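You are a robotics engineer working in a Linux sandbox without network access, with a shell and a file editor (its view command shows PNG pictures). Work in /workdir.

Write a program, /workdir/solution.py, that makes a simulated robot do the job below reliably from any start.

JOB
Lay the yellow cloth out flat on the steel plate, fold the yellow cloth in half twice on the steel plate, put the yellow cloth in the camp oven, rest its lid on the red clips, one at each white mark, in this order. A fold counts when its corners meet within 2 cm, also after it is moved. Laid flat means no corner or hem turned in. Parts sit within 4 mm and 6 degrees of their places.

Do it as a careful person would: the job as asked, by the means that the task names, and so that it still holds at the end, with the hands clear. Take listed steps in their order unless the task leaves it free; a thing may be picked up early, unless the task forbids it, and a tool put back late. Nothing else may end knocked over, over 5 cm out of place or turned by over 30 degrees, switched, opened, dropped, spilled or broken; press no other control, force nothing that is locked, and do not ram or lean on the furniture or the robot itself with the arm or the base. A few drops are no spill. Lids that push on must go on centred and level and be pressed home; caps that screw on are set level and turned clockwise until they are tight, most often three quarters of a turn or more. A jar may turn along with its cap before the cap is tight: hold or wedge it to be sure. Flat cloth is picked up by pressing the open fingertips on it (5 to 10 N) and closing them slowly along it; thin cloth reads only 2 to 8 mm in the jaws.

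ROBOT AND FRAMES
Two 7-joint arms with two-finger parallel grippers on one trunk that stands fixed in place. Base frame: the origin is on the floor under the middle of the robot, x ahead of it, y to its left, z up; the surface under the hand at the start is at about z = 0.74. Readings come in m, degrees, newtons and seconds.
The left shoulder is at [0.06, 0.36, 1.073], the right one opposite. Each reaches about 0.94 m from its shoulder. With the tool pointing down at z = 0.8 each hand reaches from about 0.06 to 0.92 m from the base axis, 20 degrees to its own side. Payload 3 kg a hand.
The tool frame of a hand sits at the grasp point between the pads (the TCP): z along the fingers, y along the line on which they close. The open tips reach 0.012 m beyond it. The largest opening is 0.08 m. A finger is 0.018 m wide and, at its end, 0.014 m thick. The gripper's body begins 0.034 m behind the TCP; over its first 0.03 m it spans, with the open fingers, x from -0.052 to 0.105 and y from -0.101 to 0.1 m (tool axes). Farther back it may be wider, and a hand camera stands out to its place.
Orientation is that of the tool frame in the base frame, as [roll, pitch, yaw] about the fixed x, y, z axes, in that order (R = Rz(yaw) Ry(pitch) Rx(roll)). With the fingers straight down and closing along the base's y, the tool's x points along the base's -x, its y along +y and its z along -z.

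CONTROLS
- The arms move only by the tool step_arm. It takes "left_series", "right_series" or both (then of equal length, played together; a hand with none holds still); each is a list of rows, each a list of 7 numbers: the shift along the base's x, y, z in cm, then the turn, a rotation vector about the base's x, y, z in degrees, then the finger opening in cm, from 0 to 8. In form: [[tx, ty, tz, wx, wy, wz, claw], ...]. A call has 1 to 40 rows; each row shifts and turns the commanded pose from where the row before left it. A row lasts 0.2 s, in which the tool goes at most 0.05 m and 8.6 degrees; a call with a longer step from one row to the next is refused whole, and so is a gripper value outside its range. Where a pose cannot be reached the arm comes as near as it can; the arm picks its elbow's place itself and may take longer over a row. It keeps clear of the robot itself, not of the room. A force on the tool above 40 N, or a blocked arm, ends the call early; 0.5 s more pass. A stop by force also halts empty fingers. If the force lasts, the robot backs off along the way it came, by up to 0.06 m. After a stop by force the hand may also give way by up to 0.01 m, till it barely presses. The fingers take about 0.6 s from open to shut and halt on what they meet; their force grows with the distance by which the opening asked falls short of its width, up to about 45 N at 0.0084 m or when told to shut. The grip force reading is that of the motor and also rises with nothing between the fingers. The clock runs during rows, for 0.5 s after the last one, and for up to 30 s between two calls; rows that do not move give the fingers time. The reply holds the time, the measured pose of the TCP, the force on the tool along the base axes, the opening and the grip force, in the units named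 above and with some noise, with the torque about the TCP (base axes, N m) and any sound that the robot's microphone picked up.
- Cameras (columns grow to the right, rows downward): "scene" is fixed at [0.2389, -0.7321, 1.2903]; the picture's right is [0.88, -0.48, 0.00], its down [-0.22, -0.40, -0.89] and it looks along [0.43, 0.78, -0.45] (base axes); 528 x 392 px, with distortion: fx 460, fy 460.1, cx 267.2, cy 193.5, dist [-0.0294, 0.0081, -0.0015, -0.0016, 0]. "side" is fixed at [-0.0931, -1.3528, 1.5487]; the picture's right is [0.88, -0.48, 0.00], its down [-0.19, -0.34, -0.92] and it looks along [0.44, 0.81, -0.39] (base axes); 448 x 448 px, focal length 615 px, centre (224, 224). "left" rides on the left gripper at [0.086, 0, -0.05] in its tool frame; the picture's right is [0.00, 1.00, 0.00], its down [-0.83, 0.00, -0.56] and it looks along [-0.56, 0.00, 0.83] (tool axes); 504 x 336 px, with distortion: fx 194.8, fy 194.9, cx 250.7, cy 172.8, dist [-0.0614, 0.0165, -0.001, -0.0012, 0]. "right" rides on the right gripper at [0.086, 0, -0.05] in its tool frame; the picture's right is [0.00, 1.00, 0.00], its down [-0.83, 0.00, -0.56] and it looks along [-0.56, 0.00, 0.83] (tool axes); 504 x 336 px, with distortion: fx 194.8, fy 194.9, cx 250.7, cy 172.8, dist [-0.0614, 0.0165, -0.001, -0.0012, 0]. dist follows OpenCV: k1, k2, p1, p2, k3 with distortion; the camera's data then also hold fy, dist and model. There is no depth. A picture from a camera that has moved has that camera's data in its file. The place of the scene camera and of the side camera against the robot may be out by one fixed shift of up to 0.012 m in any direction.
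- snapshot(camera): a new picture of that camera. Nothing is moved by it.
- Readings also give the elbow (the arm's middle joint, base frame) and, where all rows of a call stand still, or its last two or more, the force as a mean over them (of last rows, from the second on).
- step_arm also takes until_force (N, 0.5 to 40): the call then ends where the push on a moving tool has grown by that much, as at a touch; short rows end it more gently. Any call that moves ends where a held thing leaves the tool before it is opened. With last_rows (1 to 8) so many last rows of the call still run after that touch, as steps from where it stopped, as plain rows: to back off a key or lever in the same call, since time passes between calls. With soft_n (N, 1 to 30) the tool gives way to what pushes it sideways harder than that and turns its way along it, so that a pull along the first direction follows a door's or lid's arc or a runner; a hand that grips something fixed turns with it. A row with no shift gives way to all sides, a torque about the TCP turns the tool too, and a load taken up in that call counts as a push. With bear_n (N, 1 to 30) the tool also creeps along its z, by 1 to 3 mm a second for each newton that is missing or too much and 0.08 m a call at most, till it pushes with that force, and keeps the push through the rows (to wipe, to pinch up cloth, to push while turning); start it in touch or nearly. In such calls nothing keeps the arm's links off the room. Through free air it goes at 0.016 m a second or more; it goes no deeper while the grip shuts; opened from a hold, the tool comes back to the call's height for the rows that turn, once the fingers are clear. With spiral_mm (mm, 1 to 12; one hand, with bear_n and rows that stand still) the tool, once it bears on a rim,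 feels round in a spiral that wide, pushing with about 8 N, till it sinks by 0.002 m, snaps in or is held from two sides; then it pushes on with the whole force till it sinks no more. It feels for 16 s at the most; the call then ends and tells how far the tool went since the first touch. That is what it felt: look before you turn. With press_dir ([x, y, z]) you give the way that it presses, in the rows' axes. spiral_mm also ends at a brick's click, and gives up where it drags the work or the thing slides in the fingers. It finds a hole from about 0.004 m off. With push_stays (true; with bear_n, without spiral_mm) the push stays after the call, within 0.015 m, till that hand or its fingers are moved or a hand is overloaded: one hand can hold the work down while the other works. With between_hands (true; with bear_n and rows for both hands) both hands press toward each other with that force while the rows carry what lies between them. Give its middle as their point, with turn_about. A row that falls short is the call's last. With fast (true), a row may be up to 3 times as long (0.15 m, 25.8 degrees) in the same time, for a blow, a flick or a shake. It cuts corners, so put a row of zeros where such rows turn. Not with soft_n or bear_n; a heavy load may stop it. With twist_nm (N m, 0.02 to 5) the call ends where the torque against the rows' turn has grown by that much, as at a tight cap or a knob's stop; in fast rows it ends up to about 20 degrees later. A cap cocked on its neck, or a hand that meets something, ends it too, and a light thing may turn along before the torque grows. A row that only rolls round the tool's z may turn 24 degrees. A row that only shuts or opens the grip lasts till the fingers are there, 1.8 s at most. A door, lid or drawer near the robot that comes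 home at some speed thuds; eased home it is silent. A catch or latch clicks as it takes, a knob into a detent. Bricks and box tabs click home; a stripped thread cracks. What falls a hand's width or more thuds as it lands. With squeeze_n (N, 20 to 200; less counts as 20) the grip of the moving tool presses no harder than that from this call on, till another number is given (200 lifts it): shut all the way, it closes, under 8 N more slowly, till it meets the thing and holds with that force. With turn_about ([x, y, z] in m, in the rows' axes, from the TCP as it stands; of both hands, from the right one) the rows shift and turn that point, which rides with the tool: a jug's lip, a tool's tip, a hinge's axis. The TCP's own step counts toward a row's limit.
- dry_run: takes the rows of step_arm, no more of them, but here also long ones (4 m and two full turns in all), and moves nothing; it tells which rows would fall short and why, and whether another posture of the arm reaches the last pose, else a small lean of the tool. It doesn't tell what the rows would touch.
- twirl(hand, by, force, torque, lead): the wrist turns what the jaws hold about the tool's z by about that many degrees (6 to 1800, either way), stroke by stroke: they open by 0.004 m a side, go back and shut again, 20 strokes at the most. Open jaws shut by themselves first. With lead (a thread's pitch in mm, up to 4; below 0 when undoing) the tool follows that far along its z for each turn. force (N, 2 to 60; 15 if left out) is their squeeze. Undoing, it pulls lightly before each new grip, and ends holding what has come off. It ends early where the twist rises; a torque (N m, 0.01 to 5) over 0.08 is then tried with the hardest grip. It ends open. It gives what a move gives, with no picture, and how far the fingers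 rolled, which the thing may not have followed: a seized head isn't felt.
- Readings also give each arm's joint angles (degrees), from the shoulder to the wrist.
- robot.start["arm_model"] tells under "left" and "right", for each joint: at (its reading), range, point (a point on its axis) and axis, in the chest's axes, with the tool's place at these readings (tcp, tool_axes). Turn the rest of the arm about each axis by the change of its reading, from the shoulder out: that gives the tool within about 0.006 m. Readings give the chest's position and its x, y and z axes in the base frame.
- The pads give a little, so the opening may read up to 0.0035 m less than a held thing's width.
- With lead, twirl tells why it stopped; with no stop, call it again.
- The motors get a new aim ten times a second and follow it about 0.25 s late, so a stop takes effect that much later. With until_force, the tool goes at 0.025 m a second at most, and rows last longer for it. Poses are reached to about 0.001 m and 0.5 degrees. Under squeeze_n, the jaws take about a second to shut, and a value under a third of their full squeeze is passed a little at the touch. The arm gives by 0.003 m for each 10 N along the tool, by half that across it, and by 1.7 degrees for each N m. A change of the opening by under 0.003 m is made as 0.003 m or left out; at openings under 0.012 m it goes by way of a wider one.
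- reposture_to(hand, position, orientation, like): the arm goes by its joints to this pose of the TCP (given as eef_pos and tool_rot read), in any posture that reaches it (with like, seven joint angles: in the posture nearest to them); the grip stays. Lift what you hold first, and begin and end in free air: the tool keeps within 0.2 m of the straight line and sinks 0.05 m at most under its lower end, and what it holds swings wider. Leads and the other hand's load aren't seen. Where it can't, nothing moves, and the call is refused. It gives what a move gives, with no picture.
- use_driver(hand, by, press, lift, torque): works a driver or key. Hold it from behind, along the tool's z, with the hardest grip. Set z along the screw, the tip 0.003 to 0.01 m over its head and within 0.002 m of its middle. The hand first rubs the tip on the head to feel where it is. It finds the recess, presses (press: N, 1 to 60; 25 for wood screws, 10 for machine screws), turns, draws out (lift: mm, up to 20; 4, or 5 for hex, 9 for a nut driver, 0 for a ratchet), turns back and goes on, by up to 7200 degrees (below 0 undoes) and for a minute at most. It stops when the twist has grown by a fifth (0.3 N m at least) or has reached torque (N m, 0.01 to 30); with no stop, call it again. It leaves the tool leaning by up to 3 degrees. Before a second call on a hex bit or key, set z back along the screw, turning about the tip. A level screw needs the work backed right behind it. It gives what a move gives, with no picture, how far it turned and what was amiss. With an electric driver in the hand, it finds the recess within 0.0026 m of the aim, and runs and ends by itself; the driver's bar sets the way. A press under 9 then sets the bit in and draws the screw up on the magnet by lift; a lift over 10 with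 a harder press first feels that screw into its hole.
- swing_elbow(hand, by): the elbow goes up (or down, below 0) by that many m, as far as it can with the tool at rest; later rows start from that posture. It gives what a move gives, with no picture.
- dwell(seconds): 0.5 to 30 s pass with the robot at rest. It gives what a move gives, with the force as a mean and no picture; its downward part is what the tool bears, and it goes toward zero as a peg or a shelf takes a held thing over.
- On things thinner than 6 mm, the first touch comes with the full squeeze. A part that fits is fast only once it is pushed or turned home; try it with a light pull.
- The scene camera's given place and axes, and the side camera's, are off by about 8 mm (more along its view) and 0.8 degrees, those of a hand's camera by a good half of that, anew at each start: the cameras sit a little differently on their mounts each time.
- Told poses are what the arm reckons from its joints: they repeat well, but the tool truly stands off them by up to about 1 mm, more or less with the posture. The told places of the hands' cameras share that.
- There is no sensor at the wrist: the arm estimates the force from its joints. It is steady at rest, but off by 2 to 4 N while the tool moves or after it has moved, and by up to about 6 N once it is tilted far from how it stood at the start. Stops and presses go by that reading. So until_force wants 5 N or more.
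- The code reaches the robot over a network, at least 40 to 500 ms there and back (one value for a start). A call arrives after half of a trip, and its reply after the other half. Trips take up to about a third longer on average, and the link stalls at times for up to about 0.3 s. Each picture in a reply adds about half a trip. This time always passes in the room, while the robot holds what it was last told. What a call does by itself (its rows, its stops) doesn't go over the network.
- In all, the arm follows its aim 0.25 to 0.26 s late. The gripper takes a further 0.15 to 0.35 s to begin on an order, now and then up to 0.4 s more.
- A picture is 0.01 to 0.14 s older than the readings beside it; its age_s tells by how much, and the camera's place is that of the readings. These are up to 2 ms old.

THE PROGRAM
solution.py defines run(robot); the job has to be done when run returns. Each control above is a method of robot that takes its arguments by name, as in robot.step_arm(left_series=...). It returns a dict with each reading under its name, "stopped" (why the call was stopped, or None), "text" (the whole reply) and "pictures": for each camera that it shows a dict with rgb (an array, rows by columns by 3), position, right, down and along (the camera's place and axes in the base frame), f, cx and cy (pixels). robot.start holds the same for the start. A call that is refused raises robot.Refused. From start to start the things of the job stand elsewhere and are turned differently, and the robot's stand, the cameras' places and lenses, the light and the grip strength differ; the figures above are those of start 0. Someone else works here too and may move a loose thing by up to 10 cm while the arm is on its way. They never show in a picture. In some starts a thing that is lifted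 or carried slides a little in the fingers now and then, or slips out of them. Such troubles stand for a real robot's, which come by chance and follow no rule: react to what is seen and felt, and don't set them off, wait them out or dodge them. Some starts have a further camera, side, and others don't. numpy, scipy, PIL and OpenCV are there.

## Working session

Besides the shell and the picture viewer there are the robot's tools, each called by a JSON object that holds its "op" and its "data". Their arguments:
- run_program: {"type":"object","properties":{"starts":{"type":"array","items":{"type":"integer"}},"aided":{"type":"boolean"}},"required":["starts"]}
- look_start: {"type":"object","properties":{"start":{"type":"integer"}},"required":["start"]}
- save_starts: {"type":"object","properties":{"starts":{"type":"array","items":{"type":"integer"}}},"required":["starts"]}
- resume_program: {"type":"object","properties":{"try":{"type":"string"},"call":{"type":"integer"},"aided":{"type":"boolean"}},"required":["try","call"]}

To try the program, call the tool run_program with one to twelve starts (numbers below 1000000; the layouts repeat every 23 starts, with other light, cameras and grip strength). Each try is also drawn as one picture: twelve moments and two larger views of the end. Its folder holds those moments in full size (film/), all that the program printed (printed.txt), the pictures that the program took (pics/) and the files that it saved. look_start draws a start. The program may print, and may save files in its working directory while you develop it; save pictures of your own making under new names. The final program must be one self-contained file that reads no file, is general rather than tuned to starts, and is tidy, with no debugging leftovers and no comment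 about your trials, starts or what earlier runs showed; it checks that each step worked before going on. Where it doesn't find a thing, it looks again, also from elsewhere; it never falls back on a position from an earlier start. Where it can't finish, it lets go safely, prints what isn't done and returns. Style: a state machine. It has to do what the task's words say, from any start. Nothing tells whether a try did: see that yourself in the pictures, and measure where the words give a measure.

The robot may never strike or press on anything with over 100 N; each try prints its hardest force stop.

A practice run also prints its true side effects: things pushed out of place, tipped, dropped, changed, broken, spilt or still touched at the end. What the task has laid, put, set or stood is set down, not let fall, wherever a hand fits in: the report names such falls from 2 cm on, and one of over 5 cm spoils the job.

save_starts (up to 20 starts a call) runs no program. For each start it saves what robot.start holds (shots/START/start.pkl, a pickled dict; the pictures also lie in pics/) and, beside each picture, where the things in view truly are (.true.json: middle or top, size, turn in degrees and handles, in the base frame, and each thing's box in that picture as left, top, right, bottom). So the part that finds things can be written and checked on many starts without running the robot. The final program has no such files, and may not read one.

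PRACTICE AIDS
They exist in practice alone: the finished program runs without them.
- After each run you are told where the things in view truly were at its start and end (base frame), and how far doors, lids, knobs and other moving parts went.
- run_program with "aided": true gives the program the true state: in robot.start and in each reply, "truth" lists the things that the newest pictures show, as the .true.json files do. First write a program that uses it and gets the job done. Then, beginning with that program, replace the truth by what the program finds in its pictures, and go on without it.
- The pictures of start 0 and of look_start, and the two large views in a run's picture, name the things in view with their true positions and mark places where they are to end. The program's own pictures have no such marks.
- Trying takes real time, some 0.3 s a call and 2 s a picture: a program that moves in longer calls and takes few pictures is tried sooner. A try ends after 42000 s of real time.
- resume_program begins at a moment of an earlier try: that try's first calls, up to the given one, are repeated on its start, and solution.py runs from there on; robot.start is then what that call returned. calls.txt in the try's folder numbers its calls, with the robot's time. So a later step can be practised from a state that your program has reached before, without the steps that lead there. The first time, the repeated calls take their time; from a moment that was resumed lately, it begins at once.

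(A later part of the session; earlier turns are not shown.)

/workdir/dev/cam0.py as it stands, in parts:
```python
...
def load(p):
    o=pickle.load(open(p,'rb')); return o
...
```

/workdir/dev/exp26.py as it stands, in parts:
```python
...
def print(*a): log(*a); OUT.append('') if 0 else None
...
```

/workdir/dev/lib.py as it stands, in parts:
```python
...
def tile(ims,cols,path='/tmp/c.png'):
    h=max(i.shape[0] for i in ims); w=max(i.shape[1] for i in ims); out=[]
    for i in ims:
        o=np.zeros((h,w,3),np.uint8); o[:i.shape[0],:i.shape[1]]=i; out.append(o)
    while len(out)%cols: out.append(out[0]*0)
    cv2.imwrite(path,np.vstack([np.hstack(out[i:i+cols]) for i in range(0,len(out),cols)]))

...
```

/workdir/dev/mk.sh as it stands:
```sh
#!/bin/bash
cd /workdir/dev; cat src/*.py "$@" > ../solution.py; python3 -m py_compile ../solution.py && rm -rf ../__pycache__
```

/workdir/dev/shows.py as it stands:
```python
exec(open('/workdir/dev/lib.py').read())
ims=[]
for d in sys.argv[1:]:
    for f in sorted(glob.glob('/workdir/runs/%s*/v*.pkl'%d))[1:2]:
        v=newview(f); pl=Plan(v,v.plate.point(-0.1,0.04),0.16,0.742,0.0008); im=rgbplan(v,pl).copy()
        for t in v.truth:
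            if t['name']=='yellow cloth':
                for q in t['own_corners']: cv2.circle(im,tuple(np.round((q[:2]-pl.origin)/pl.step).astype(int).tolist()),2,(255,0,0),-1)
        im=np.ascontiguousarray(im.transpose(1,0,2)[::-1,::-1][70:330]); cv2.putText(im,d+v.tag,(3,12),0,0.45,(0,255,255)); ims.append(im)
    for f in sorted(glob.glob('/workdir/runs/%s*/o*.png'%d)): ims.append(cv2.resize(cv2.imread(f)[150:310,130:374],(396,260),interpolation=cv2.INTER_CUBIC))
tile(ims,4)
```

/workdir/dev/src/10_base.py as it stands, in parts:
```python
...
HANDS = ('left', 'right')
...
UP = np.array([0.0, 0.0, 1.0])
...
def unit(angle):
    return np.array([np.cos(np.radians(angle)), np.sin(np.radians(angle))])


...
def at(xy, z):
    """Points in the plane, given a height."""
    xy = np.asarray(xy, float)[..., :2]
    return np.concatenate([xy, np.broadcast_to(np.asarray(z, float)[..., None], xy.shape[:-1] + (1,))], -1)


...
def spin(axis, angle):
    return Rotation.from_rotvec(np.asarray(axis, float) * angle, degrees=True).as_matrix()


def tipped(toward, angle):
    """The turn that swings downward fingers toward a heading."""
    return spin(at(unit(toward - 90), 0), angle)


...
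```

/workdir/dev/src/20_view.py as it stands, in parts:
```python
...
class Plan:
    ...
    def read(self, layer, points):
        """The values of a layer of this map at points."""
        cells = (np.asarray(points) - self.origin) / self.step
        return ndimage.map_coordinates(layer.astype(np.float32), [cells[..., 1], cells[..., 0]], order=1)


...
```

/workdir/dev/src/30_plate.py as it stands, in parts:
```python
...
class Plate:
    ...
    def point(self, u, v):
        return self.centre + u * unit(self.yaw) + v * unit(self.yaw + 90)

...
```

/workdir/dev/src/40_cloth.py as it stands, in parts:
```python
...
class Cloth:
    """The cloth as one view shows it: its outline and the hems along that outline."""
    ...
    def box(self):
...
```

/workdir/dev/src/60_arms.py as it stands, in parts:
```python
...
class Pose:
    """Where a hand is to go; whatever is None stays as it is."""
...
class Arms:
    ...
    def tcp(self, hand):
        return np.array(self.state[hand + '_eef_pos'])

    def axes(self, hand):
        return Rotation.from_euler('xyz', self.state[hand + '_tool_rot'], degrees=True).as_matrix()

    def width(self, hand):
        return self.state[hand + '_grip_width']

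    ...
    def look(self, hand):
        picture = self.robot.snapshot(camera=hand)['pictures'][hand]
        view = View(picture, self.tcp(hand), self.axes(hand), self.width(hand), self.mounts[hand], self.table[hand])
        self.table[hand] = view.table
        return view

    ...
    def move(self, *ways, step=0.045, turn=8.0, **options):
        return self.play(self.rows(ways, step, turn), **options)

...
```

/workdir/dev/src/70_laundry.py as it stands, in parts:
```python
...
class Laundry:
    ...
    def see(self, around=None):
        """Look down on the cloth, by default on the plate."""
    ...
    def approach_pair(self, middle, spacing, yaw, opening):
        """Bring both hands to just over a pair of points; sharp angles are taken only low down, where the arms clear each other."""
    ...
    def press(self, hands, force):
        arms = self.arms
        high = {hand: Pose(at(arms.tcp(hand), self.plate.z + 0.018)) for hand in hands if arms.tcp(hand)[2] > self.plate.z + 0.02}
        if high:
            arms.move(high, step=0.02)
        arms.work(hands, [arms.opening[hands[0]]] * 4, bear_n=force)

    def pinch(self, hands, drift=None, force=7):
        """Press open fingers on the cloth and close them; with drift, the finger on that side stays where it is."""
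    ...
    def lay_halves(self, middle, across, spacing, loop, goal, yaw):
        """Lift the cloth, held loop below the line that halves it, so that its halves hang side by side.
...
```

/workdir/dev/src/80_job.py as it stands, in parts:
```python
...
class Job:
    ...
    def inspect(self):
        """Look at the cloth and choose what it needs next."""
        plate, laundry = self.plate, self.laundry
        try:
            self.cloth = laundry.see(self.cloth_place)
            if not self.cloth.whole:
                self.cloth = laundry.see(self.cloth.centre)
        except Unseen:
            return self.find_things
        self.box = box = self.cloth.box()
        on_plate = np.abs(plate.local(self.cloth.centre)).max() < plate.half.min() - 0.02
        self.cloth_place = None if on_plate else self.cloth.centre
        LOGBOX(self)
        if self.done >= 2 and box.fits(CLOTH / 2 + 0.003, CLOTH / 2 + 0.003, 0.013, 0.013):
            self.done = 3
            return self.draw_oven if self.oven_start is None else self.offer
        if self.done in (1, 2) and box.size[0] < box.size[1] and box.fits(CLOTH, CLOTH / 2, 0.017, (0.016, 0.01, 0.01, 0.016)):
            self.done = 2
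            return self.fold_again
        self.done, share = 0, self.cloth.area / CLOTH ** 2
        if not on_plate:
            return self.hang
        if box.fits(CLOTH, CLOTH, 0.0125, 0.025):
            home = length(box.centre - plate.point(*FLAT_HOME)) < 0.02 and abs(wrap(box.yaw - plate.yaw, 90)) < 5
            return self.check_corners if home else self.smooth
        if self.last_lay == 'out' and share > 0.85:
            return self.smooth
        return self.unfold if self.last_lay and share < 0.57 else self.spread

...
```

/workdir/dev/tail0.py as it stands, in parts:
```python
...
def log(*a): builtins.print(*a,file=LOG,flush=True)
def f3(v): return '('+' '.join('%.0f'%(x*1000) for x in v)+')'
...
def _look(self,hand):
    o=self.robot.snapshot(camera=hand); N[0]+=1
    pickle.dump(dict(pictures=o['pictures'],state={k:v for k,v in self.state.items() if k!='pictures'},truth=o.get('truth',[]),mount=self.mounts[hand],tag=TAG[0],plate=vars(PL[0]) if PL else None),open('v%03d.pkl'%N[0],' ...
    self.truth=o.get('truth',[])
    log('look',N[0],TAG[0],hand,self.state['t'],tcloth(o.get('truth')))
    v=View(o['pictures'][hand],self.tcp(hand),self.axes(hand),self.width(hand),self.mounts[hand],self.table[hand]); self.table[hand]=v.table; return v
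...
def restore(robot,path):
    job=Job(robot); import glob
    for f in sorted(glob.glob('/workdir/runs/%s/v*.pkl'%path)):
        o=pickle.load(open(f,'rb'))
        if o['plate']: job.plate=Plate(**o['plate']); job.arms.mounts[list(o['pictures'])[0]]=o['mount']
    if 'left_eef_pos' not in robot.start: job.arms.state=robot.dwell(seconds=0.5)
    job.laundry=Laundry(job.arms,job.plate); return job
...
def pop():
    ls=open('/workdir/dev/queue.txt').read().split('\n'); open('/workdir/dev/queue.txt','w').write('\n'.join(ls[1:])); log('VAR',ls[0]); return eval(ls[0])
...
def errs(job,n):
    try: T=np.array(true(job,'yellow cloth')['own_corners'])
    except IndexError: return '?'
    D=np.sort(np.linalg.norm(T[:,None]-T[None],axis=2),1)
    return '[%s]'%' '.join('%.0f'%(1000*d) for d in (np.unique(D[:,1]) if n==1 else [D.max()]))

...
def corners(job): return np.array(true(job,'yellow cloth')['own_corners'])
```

```bash
cd /workdir/dev; python3 shows.py 083 084; grep -v '^    \|^  File\|^Traceback\|^Box\|^plate' ../runs/084*/log.txt | sed -n 8,20p | sed 's/ q[^ ]* y[^ ]*//g' | cut -c1-200
```

```text
  275.0 l(715 125 756) w39.8 F(-2 2 -1) r(606 123 757) w39.8 F(-2 0 2) {'bear_n': 3} 
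  275.8 r(606 122 759) w40.0 F(-1 1 -1)  
  277.1 l(715 125 755) w39.8 F(-2 1 9) {'bear_n': 7} 
  285.7 l(716 124 755) w5.0 F(-2 2 8) {'bear_n': 7} 
  286.7 l(716 124 755) w5.0 F(-2 2 6) {'bear_n': 7} 
  289.5 l(741 126 761) w4.8 F(-2 1 -2) r(631 123 758) w40.0 F(-2 1 -1)  
  291.0 r(632 123 757) w40.0 F(-2 1 3) {'bear_n': 4} 
  295.9 r(633 123 757) w4.2 F(-1 1 3) {'bear_n': 4} 
  296.9 r(633 123 757) w4.2 F(-1 1 3) {'bear_n': 4} 
  299.8 l(712 148 888) w4.8 F(-4 1 -2) r(610 100 886) w4.2 F(2 3 -1)  
  305.1 l(495 205 804) w3.1 F(-2 1 -0) r(489 94 803) w3.9 F(0 1 2)  
  308.2 l(712 193 770) w3.1 F(-2 1 -0) r(705 81 769) w3.9 F(-1 2 2)  
  310.4 l(712 194 769) w30.2 F(-1 2 -1) r(706 81 769) w29.7 F(-0 1 2)  
```

View /tmp/c.png

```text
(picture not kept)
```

```bash
cd /workdir/dev; cat > exp33.py <<'E'
def run(robot):
    V=pop(); job=restore(robot,V['run']); L=job.laundry; P=job.plate; arms=job.arms
    try:
        TAG[0]='strip'; box=Cloth(job.arms.look('left'),P.point(-0.02,0.04),0.28,P).box(); S=corners(job)
        z=np.argsort(S[:,1]); R,Lf=z[:2],z[2:]; order=[Lf[np.argmax(S[Lf,2])],Lf[np.argmin(S[Lf,2])],R[np.argmin(S[R,2])],R[np.argmax(S[R,2])]]
        ahead=unit(box.yaw); spacing=V['sp']; middle = box.centre + (box.size[0] / 2 - V['edge'] - spacing / 2) * ahead
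        L.outward=True; L.approach_pair(middle, spacing, box.yaw - 90, V['op']); L.press(HANDS,3)
        arms.move({'right':Pose(arms.tcp('right')+V['hover']*UP)})
        L.pinch(('left',)); l0,r0,a0=arms.tcp('left'),arms.tcp('right'),arms.axes('left'); n=0; TAG[0]='arch'
        for dl,hl,roll,dr in V['way']:
            arms.move({'left':Pose(l0+at(dl*ahead,hl)/1000,tipped(box.yaw+180,roll)@a0),'right':Pose(r0+at(dr*ahead,0)/1000)},step=0.005,turn=2)
            arms.look('right')
        L.pinch(('right',),force=4); arms.look('right')
        w = '%.1f/%.1f' % tuple(1000 * arms.width(hand) for hand in HANDS)
        L.lay_halves(middle, box.yaw - 90, spacing, 0.02, P.point(-0.105, 0.055), P.yaw - 3)
        TAG[0]='stack'; b=L.see().box(); log(b); Q=1000*corners(job)[order]
        print(w,errs(job,2),*np.round((Q-Q.mean(0))@spin(UP,b.yaw)).astype(int),f3(b.size))
    except Exception: log(traceback.format_exc()); print('EXC')
E
./mk.sh tail0.py exp33.py; cat > queue.txt <<'E'
dict(run='068_start9',sp=0.112,edge=0.007,op=4,hover=0.003,way=[(0,4,0,0),(0,4,5,0),(0,4,10,0),(0,14,10,0),(0,24,10,2),(0,34,10,5)])
E
cat > arch.py <<'E'
exec(open('/workdir/dev/lib.py').read())
ims=[]
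for d in sys.argv[2:]:
    for f in sorted(glob.glob('/workdir/runs/%s*/v*.pkl'%d)):
        o=pickle.load(open(f,'rb'))
        if o['tag']=='arch' or (o['tag']=='fold_again' and 'right' in o['pictures']):
            im=cv2.resize(o['pictures']['right']['rgb'][170:290,152:352,::-1],(300,180),interpolation=cv2.INTER_CUBIC); cv2.putText(im,f.split('/')[-2].replace('start','')+' '+f[-7:-4],(3,12),0,0.45,(0,255,255)); ims.append(im)
tile(ims,int(sys.argv[1]))
E
```

```text
(no output)
```

{"op": "resume_program", "data": {"try": "068_start9", "call": 176, "aided": true}}

```text
start 9: the program ran to its end; ended at 365 s after 42 calls; force stops 0; side effects: none; picture: runs/085_start9/film.png
truly, at the start (base frame, m): yellow cloth middle [0.676, 0.537, 0.759], its own corners [[0.671, 0.546, 0.741], [0.682, 0.451, 0.746], [0.697, 0.456, 0.763], [0.602, 0.611, 0.741]], 29% lying open; steel plate top [0.765, 0.085, 0.74], turned -90.0 degrees; oven top [0.806, -0.208, 0.766], turned -90.0 degrees; camp oven middle [0.806, -0.208, 0.786], turned -90.0 degrees; rim clip middle [0.608, -0.117, 0.76], turned -93.0 degrees; rim clip middle [0.605, -0.171, 0.76], turned -93.0 degrees; rim clip middle [0.602, -0.225, 0.76], turned -93.0 degrees; rim clip middle [0.599, -0.279, 0.76], turned -93.0 degrees; rim clip middle [0.596, -0.333, 0.76], turned -93.0 degrees; camp oven lid middle [0.945, 0.444, 0.766], turned -86.0 degrees; clip board middle [0.602, -0.225, 0.752], turned -93.0 degrees
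truly, at the end (base frame, m): yellow cloth middle [0.647, 0.144, 0.745], its own corners [[0.545, 0.143, 0.741], [0.556, 0.113, 0.741], [0.587, 0.069, 0.744], [0.59, 0.075, 0.741]], 32% lying open; steel plate top [0.765, 0.085, 0.74], turned -90.0 degrees; oven top [0.806, -0.208, 0.766], turned -90.0 degrees; camp oven middle [0.806, -0.208, 0.786], turned -90.0 degrees; rim clip middle [0.608, -0.117, 0.76], turned -93.0 degrees; rim clip middle [0.605, -0.171, 0.76], turned -93.0 degrees; rim clip middle [0.602, -0.225, 0.76], turned -93.0 degrees; rim clip middle [0.599, -0.279, 0.76], turned -93.0 degrees; rim clip middle [0.596, -0.333, 0.76], turned -93.0 degrees; camp oven lid middle [0.945, 0.444, 0.766], turned -86.0 degrees; clip board middle [0.602, -0.225, 0.752], turned -93.0 degrees
2.9/2.3 [85] [ 21 -28   2] [-15  11  -1] [-30  39  -1] [ 24 -22  -1] (170 154)
```

```bash
cd /workdir/dev; python3 arch.py 4 085; tail -2 ../runs/085*/log.txt | cut -c1-200
```

```text
look 9 stack left 364.3 (545 143 741)(556 113 741)(587 69 744)(590 75 741) 0.32 0.764
Box(centre=array([0.64718368, 0.14516181]), yaw=np.float64(-7.65536826676062), size=array([0.17000608, 0.15400386]), side_gaps=array([0.00499539, 0.01333269, 0.03385664, 0.02920174]), corner_gaps=arra
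```

View /tmp/c.png

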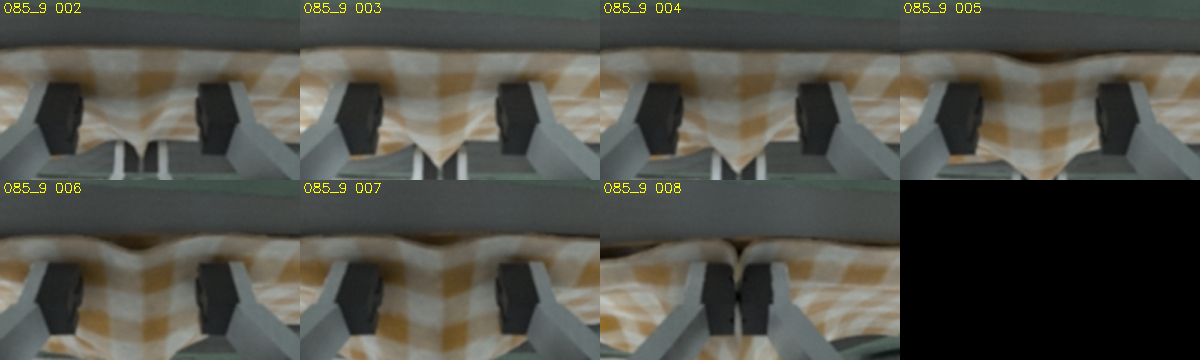

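```bash
cd /workdir/dev; wc -l src/*.py; cat src/10_base.py src/20_view.py src/30_plate.py
```

```text
  104 src/10_base.py
  119 src/20_view.py
  108 src/30_plate.py
  226 src/40_cloth.py
  165 src/50_oven.py
  166 src/60_arms.py
  331 src/70_laundry.py
  196 src/75_fitter.py
  411 src/80_job.py
 1826 total
"""Store a camp oven: spread and fold the cloth, put it in the oven, set the clips, rest the lid on them.

The job is a state machine (class Job). Everything is found in the pictures of the two hand
cameras, which are first calibrated on the edges of the steel plate. Lengths are in metres,
angles in degrees, finger openings in centimetres, all in the base frame.
"""
from collections import Counter
from contextlib import suppress
from dataclasses import dataclass
from itertools import product

import cv2
import numpy as np
from scipy import ndimage
from scipy.optimize import least_squares
from scipy.spatial.transform import Rotation

HANDS = ('left', 'right')
SIDE = {'left': 1, 'right': -1}
SHOULDER = {hand: np.array([0.06, 0.36 * SIDE[hand]]) for hand in HANDS}
SURFACE_Z = 0.74                # rough height of the table, refined by the calibration
PLUMB_REACH = 0.78              # from a shoulder, with the fingers straight down
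TIP = 0.012                     # fingertips beyond the TCP
UP = np.array([0.0, 0.0, 1.0])


class Trouble(Exception):
    """A step did not work out."""


class Slipped(Trouble):
    """A hand lost what it held."""


class Unseen(Trouble):
    """A thing is not in the picture."""


class Unreachable(Trouble):
    """An arm fell short of a pose."""


# ---------------------------------------------------------------- geometry

def unit(angle):
    return np.array([np.cos(np.radians(angle)), np.sin(np.radians(angle))])


def heading(v):
    return float(np.degrees(np.arctan2(v[1], v[0])))


def wrap(angle, period=360.0):
    return (angle + period / 2) % period - period / 2


def length(v):
    return float(np.linalg.norm(v))


def at(xy, z):
    """Points in the plane, given a height."""
    xy = np.asarray(xy, float)[..., :2]
    return np.concatenate([xy, np.broadcast_to(np.asarray(z, float)[..., None], xy.shape[:-1] + (1,))], -1)


def ring(centre, radius, angles):
    """Points at these headings round a centre."""
    return centre + np.asarray(radius)[..., None] * np.moveaxis(unit(np.asarray(angles)), 0, -1)


def spin(axis, angle):
    return Rotation.from_rotvec(np.asarray(axis, float) * angle, degrees=True).as_matrix()


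def tipped(toward, angle):
    """The turn that swings downward fingers toward a heading."""
    return spin(at(unit(toward - 90), 0), angle)


def tool(yaw=0.0, lean=0.0):
    """Fingers down with the camera on the side opposite to yaw; lean swings the fingers toward yaw."""
    return tipped(yaw, lean) @ spin(UP, yaw) @ np.diag([-1.0, 1.0, -1.0])


def fit_line(points):
    """Middle and direction of the line through points."""
    middle = points.mean(0)
    return middle, np.linalg.svd(points - middle, full_matrices=False)[2][0]


def crossing(a, u, b, v):
    """Where the lines a + s u and b + t v meet."""
    return a + u * np.linalg.solve(np.array([u, -v]).T, b - a)[0]


def disc(radius):
    return cv2.getStructuringElement(cv2.MORPH_ELLIPSE, (2 * radius + 1, 2 * radius + 1))


def box_corners(x, y, z):
    return np.array([[a, b, c] for a in x for b in y for c in z])


# ---------------------------------------------------------------- pictures

GREEN, WARM, LIGHT = range(3)


class View:
    """A hand camera's picture, as log colours against those of the table top.

    The channels are GREEN (green over red and blue), WARM (red over blue) and LIGHT. Pixels
    that show the hand itself are NaN. Where little of the table shows, its colour is the one given.
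    """

    def __init__(self, picture, tcp, axes, opening, mount, table=None):
        self.told_place = np.array(picture['position'], float)
        self.told_axes = np.array([picture['right'], picture['down'], picture['along']], float).T
        self.focal = np.array([picture['f'], picture.get('fy', picture['f'])], float)
        self.centre = np.array([picture['cx'], picture['cy']], float)
        self.dist = np.array(picture.get('dist', np.zeros(5)), float)
        self.remount(mount)
        r, g, b = np.moveaxis(np.log(picture['rgb'].astype(np.float32) + 4), 2, 0)
        self.colours = np.dstack([g - (r + b) / 2, r - b, (r + g + b) / 3])
        self.colours[self._hand_mask(tcp, axes, opening)] = np.nan
        self.table = self._table_colour(table)
        self.colours -= self.table

    def remount(self, mount):
        """Correct the told camera pose by a shift and a turn in the camera's own axes."""
        self.place = self.told_place + self.told_axes @ mount[:3]
        self.axes = self.told_axes @ Rotation.from_rotvec(mount[3:], degrees=True).as_matrix()

    def _hand_mask(self, tcp, axes, opening):
        mask = np.zeros(self.colours.shape[:2], np.uint8)
        for side in (-1, 1):
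            span = side * (opening / 2 + np.array([-0.004, 0.021]))
            finger = box_corners((-0.013, 0.013), span, (-0.036, TIP + 0.003))
            cv2.fillConvexPoly(mask, cv2.convexHull(self.project(tcp + finger @ axes.T).astype(np.int32)), 1)
        mask[int(self.project(tcp + axes @ [0.036, 0, -0.027])[1]):] = 1
        return mask > 0

    def _table_colour(self, last):
        smooth = cv2.blur(self.colours, (5, 5)).reshape(-1, 3)
        green = smooth[(smooth[:, GREEN] > 0.07) & (np.abs(smooth[:, WARM]) < 0.22) & (smooth[:, LIGHT] > 3.6)]
        if len(green) < 6000 and last is not None:
            return last
        if len(green) < 1500:
            raise Trouble('the table top is not in the picture')
        rough = np.median(green, axis=0)
        return np.median(green[np.abs(green[:, WARM] - rough[WARM]) < 0.05], axis=0)

    def project(self, points):
        q = (np.asarray(points, float) - self.place) @ self.axes
        depth = np.maximum(q[..., 2], 1e-3)
        x, y = q[..., 0] / depth, q[..., 1] / depth
        r2 = np.minimum(x * x + y * y, 4.0)
        k1, k2, p1, p2, k3 = self.dist
        gain = 1 + r2 * (k1 + r2 * (k2 + r2 * k3))
        flat = np.stack([x * gain + 2 * p1 * x * y + p2 * (r2 + 2 * x * x),
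                         y * gain + 2 * p2 * x * y + p1 * (r2 + 2 * y * y)], -1)
        return np.clip(flat * self.focal + self.centre, -3000, 3000)

    def rays(self, pixels):
        """Lines of sight in the camera's own axes."""
        flat = (np.asarray(pixels, float).reshape(-1, 1, 2) - self.centre) / self.focal
        stop = (cv2.TERM_CRITERIA_COUNT, 30, 0)
        return at(cv2.undistortPointsIter(flat, np.eye(3), self.dist, None, None, stop)[:, 0], 1.0)

    def drop(self, rays, z):
        """Where lines of sight meet the height z."""
        ways = rays @ self.axes.T
        return (self.place + ways * ((z - self.place[2]) / ways[:, 2])[:, None])[:, :2]

    def sample(self, points):
        """The colours seen at points in space."""
        pixels = self.project(points).astype(np.float32)
        grid = pixels.reshape(-1, pixels.shape[-2], 2)
        seen = cv2.remap(self.colours, grid, None, cv2.INTER_LINEAR, borderValue=(np.nan,) * 3)
        return seen.reshape(pixels.shape[:-1] + (3,))


class Plan:
    """A view redrawn as a square map of one height; rows run along y, columns along x."""

    def __init__(self, view, centre, reach, z, step):
        self.step, self.z = step, z
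        self.origin = np.asarray(centre, float)[:2] - reach
        ticks = np.arange(int(2 * reach / step) + 1)
        self.xy = self.points(np.dstack(np.meshgrid(ticks, ticks)))
        self.colours = view.sample(at(self.xy, z))

    def points(self, cells):
        return self.origin + self.step * np.asarray(cells, float)

    def read(self, layer, points):
        """The values of a layer of this map at points."""
        cells = (np.asarray(points) - self.origin) / self.step
        return ndimage.map_coordinates(layer.astype(np.float32), [cells[..., 1], cells[..., 0]], order=1)


def find_step(view, points, normals, z, reach, level):
    """Trace an edge: near each point, where level(colours) passes from below 0 to above 0 along the normal.

    Returns the places found and which of the points they belong to.
    """
    offsets = np.arange(-reach - 0.004, reach + 0.0041, 0.0005)
    levels = level(view.sample(at(points[:, None] + normals[..., None, :] * offsets[:, None], z)))
    levels = np.clip(levels, -1, 1)
    span = 8
    sums = np.cumsum(np.nan_to_num(levels), 1) / span
    after, before = sums[:, 2 * span:] - sums[:, span:-span], sums[:, span:-span] - sums[:, :-2 * span]
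    best = np.argmax(after - before, 1)
    rows = np.arange(len(points))
    window = levels[rows[:, None], best[:, None] + np.arange(1, 2 * span + 1)]
    good = (window[:, :3].mean(1) < -0.5) & (window[:, -3:].mean(1) > 0.5) & np.isfinite(window).all(1)
    low, high = window[:, :3].mean(1, keepdims=True), window[:, -3:].mean(1, keepdims=True)
    share = ((window - low) / np.maximum(high - low, 1e-3)).mean(1)
    shift = offsets[best] + 0.00025 + 0.008 * (1 - share)
    return (points + normals * shift[:, None])[good], good


# ---------------------------------------------------------------- the plate and the cameras' mounts

def greenness(colours):
    """About 1 on the table top, about -1 on bare steel, NaN on anything coloured."""
    level = 1 + colours[..., GREEN] / 0.052
    return np.where(np.abs(colours[..., WARM]) < 0.12, level, np.nan)


@dataclass
class Plate:
    """The steel plate; its own axes u and v run away from the robot and to the left."""
    centre: np.ndarray
    yaw: float
    half: np.ndarray
    z: float
    brink: float                # u of the table's near edge

    def point(self, u, v):
        return self.centre + u * unit(self.yaw) + v * unit(self.yaw + 90)

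    def local(self, xy):
        return (np.asarray(xy)[..., :2] - self.centre) @ np.array([unit(self.yaw), unit(self.yaw + 90)]).T

    def sides(self):
        """Outward normal, distance from the middle and half length of each side."""
        return [(unit(self.yaw + 90 * k), self.half[k % 2], self.half[1 - k % 2]) for k in range(4)]


def find_plate(views):
    """The grey rectangle in the green top, from the straight colour steps in all the views."""
    middle, step, bins = np.array([0.75, 0.0]), 0.004, 400
    places, slopes = [], []
    for view in views:
        plan = Plan(view, middle, 0.55, SURFACE_Z, step)
        level = cv2.GaussianBlur(np.clip(greenness(plan.colours), -1, 1), (3, 3), 0)
        slope = np.nan_to_num(np.dstack(np.gradient(level)[::-1]))
        steep = np.linalg.norm(slope, axis=2) > 0.25
        places.append(plan.xy[steep] - middle)
        slopes.append(slope[steep])
    places, slopes = np.vstack(places), np.vstack(slopes)
    ticks = (np.arange(bins) - bins / 2 + 0.5) * step
    widths = ticks[None, :] - ticks[:, None]

    def profile(angle):
        rise = slopes @ unit(angle)
        square = np.abs(rise) > 0.95 * np.linalg.norm(slopes, axis=1)
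        cells = (places @ unit(angle) / step + bins / 2).astype(int)
        return ndimage.gaussian_filter1d(np.bincount(cells[square], rise[square], bins), 1.0)

    def span(angle):
        rise = profile(angle)
        score = np.sqrt(np.outer(np.maximum(-rise, 0), np.maximum(rise, 0))) * ((widths > 0.29) & (widths < 0.5))
        low, high = np.unravel_index(np.argmax(score), score.shape)
        return score[low, high], ticks[low], ticks[high]

    yaw = max(np.arange(-30.0, 30.1), key=lambda a: span(a)[0] + span(a + 90)[0])
    (deep, near, far), (wide, right, left) = span(yaw), span(yaw + 90)
    if min(deep, wide) < 8:
        raise Trouble('the steel plate is not in sight')
    brink = ticks[np.argmax(profile(yaw) * (ticks < near))]
    centre = middle + unit(yaw) * (near + far) / 2 + unit(yaw + 90) * (right + left) / 2
    return Plate(centre, yaw, np.array([far - near, left - right]) / 2, SURFACE_Z, brink - (near + far) / 2)


def calibrate(views, plate):
    """Fit both cameras' mounts and the plate so that all views agree on the plate's edges."""
    def unpack(x):
        mounts = {'left': x[0:6], 'right': x[6:12]}
        for hand in HANDS:
            for view in views[hand]:
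                view.remount(mounts[hand])
        return mounts, Plate(x[12:14], x[14], x[15:17], x[17], plate.brink)

    def misfit(x):
        sides = unpack(x)[1].sides()
        parts = [x[:12] / np.tile([0.005] * 3 + [0.5] * 3, 2), [(x[17] - SURFACE_Z) / 0.004]]
        for view, k, rays in traces:
            gaps = (view.drop(rays, x[17]) - x[12:14]) @ sides[k][0] - sides[k][1]
            parts.append(gaps / 0.002)
        return np.concatenate(parts)

    x = np.r_[np.zeros(12), plate.centre, plate.yaw, plate.half, plate.z]
    for reach in (0.02, 0.004):
        guess, traces = unpack(x)[1], []
        for view in views['left'] + views['right']:
            for k, (normal, distance, half) in enumerate(guess.sides()):
                along = np.linspace(-0.92, 0.92, 30)[:, None] * half * np.array([-normal[1], normal[0]])
                found, _ = find_step(view, guess.centre + normal * distance + along, normal, guess.z, reach, greenness)
                if len(found) >= 5:
                    traces.append((view, k, view.rays(view.project(at(found, guess.z)))))
        if len(traces) < 12:
            raise Trouble('too few edges of the steel plate are in sight')
        x = least_squares(misfit, x, loss='soft_l1', f_scale=0.5, x_scale='jac').x
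    if np.median(np.abs(misfit(x)[13:])) > 0.5:
        raise Trouble('the views of the steel plate disagree')
    return unpack(x)


def find_brink(views, plate):
    """The u of the table's near edge, traced in calibrated views."""
    line = plate.point(plate.brink, 0) + np.linspace(-0.3, 0.3, 120)[:, None] * unit(plate.yaw + 90)
    found = np.vstack([find_step(view, line, unit(plate.yaw), plate.z, 0.016, greenness)[0] for view in views])
    LOGRIM('brink', len(found))
    if len(found) < 15:
        raise Trouble('the edge of the table is not in sight')
    return float(np.median(plate.local(found)[:, 0]))
```

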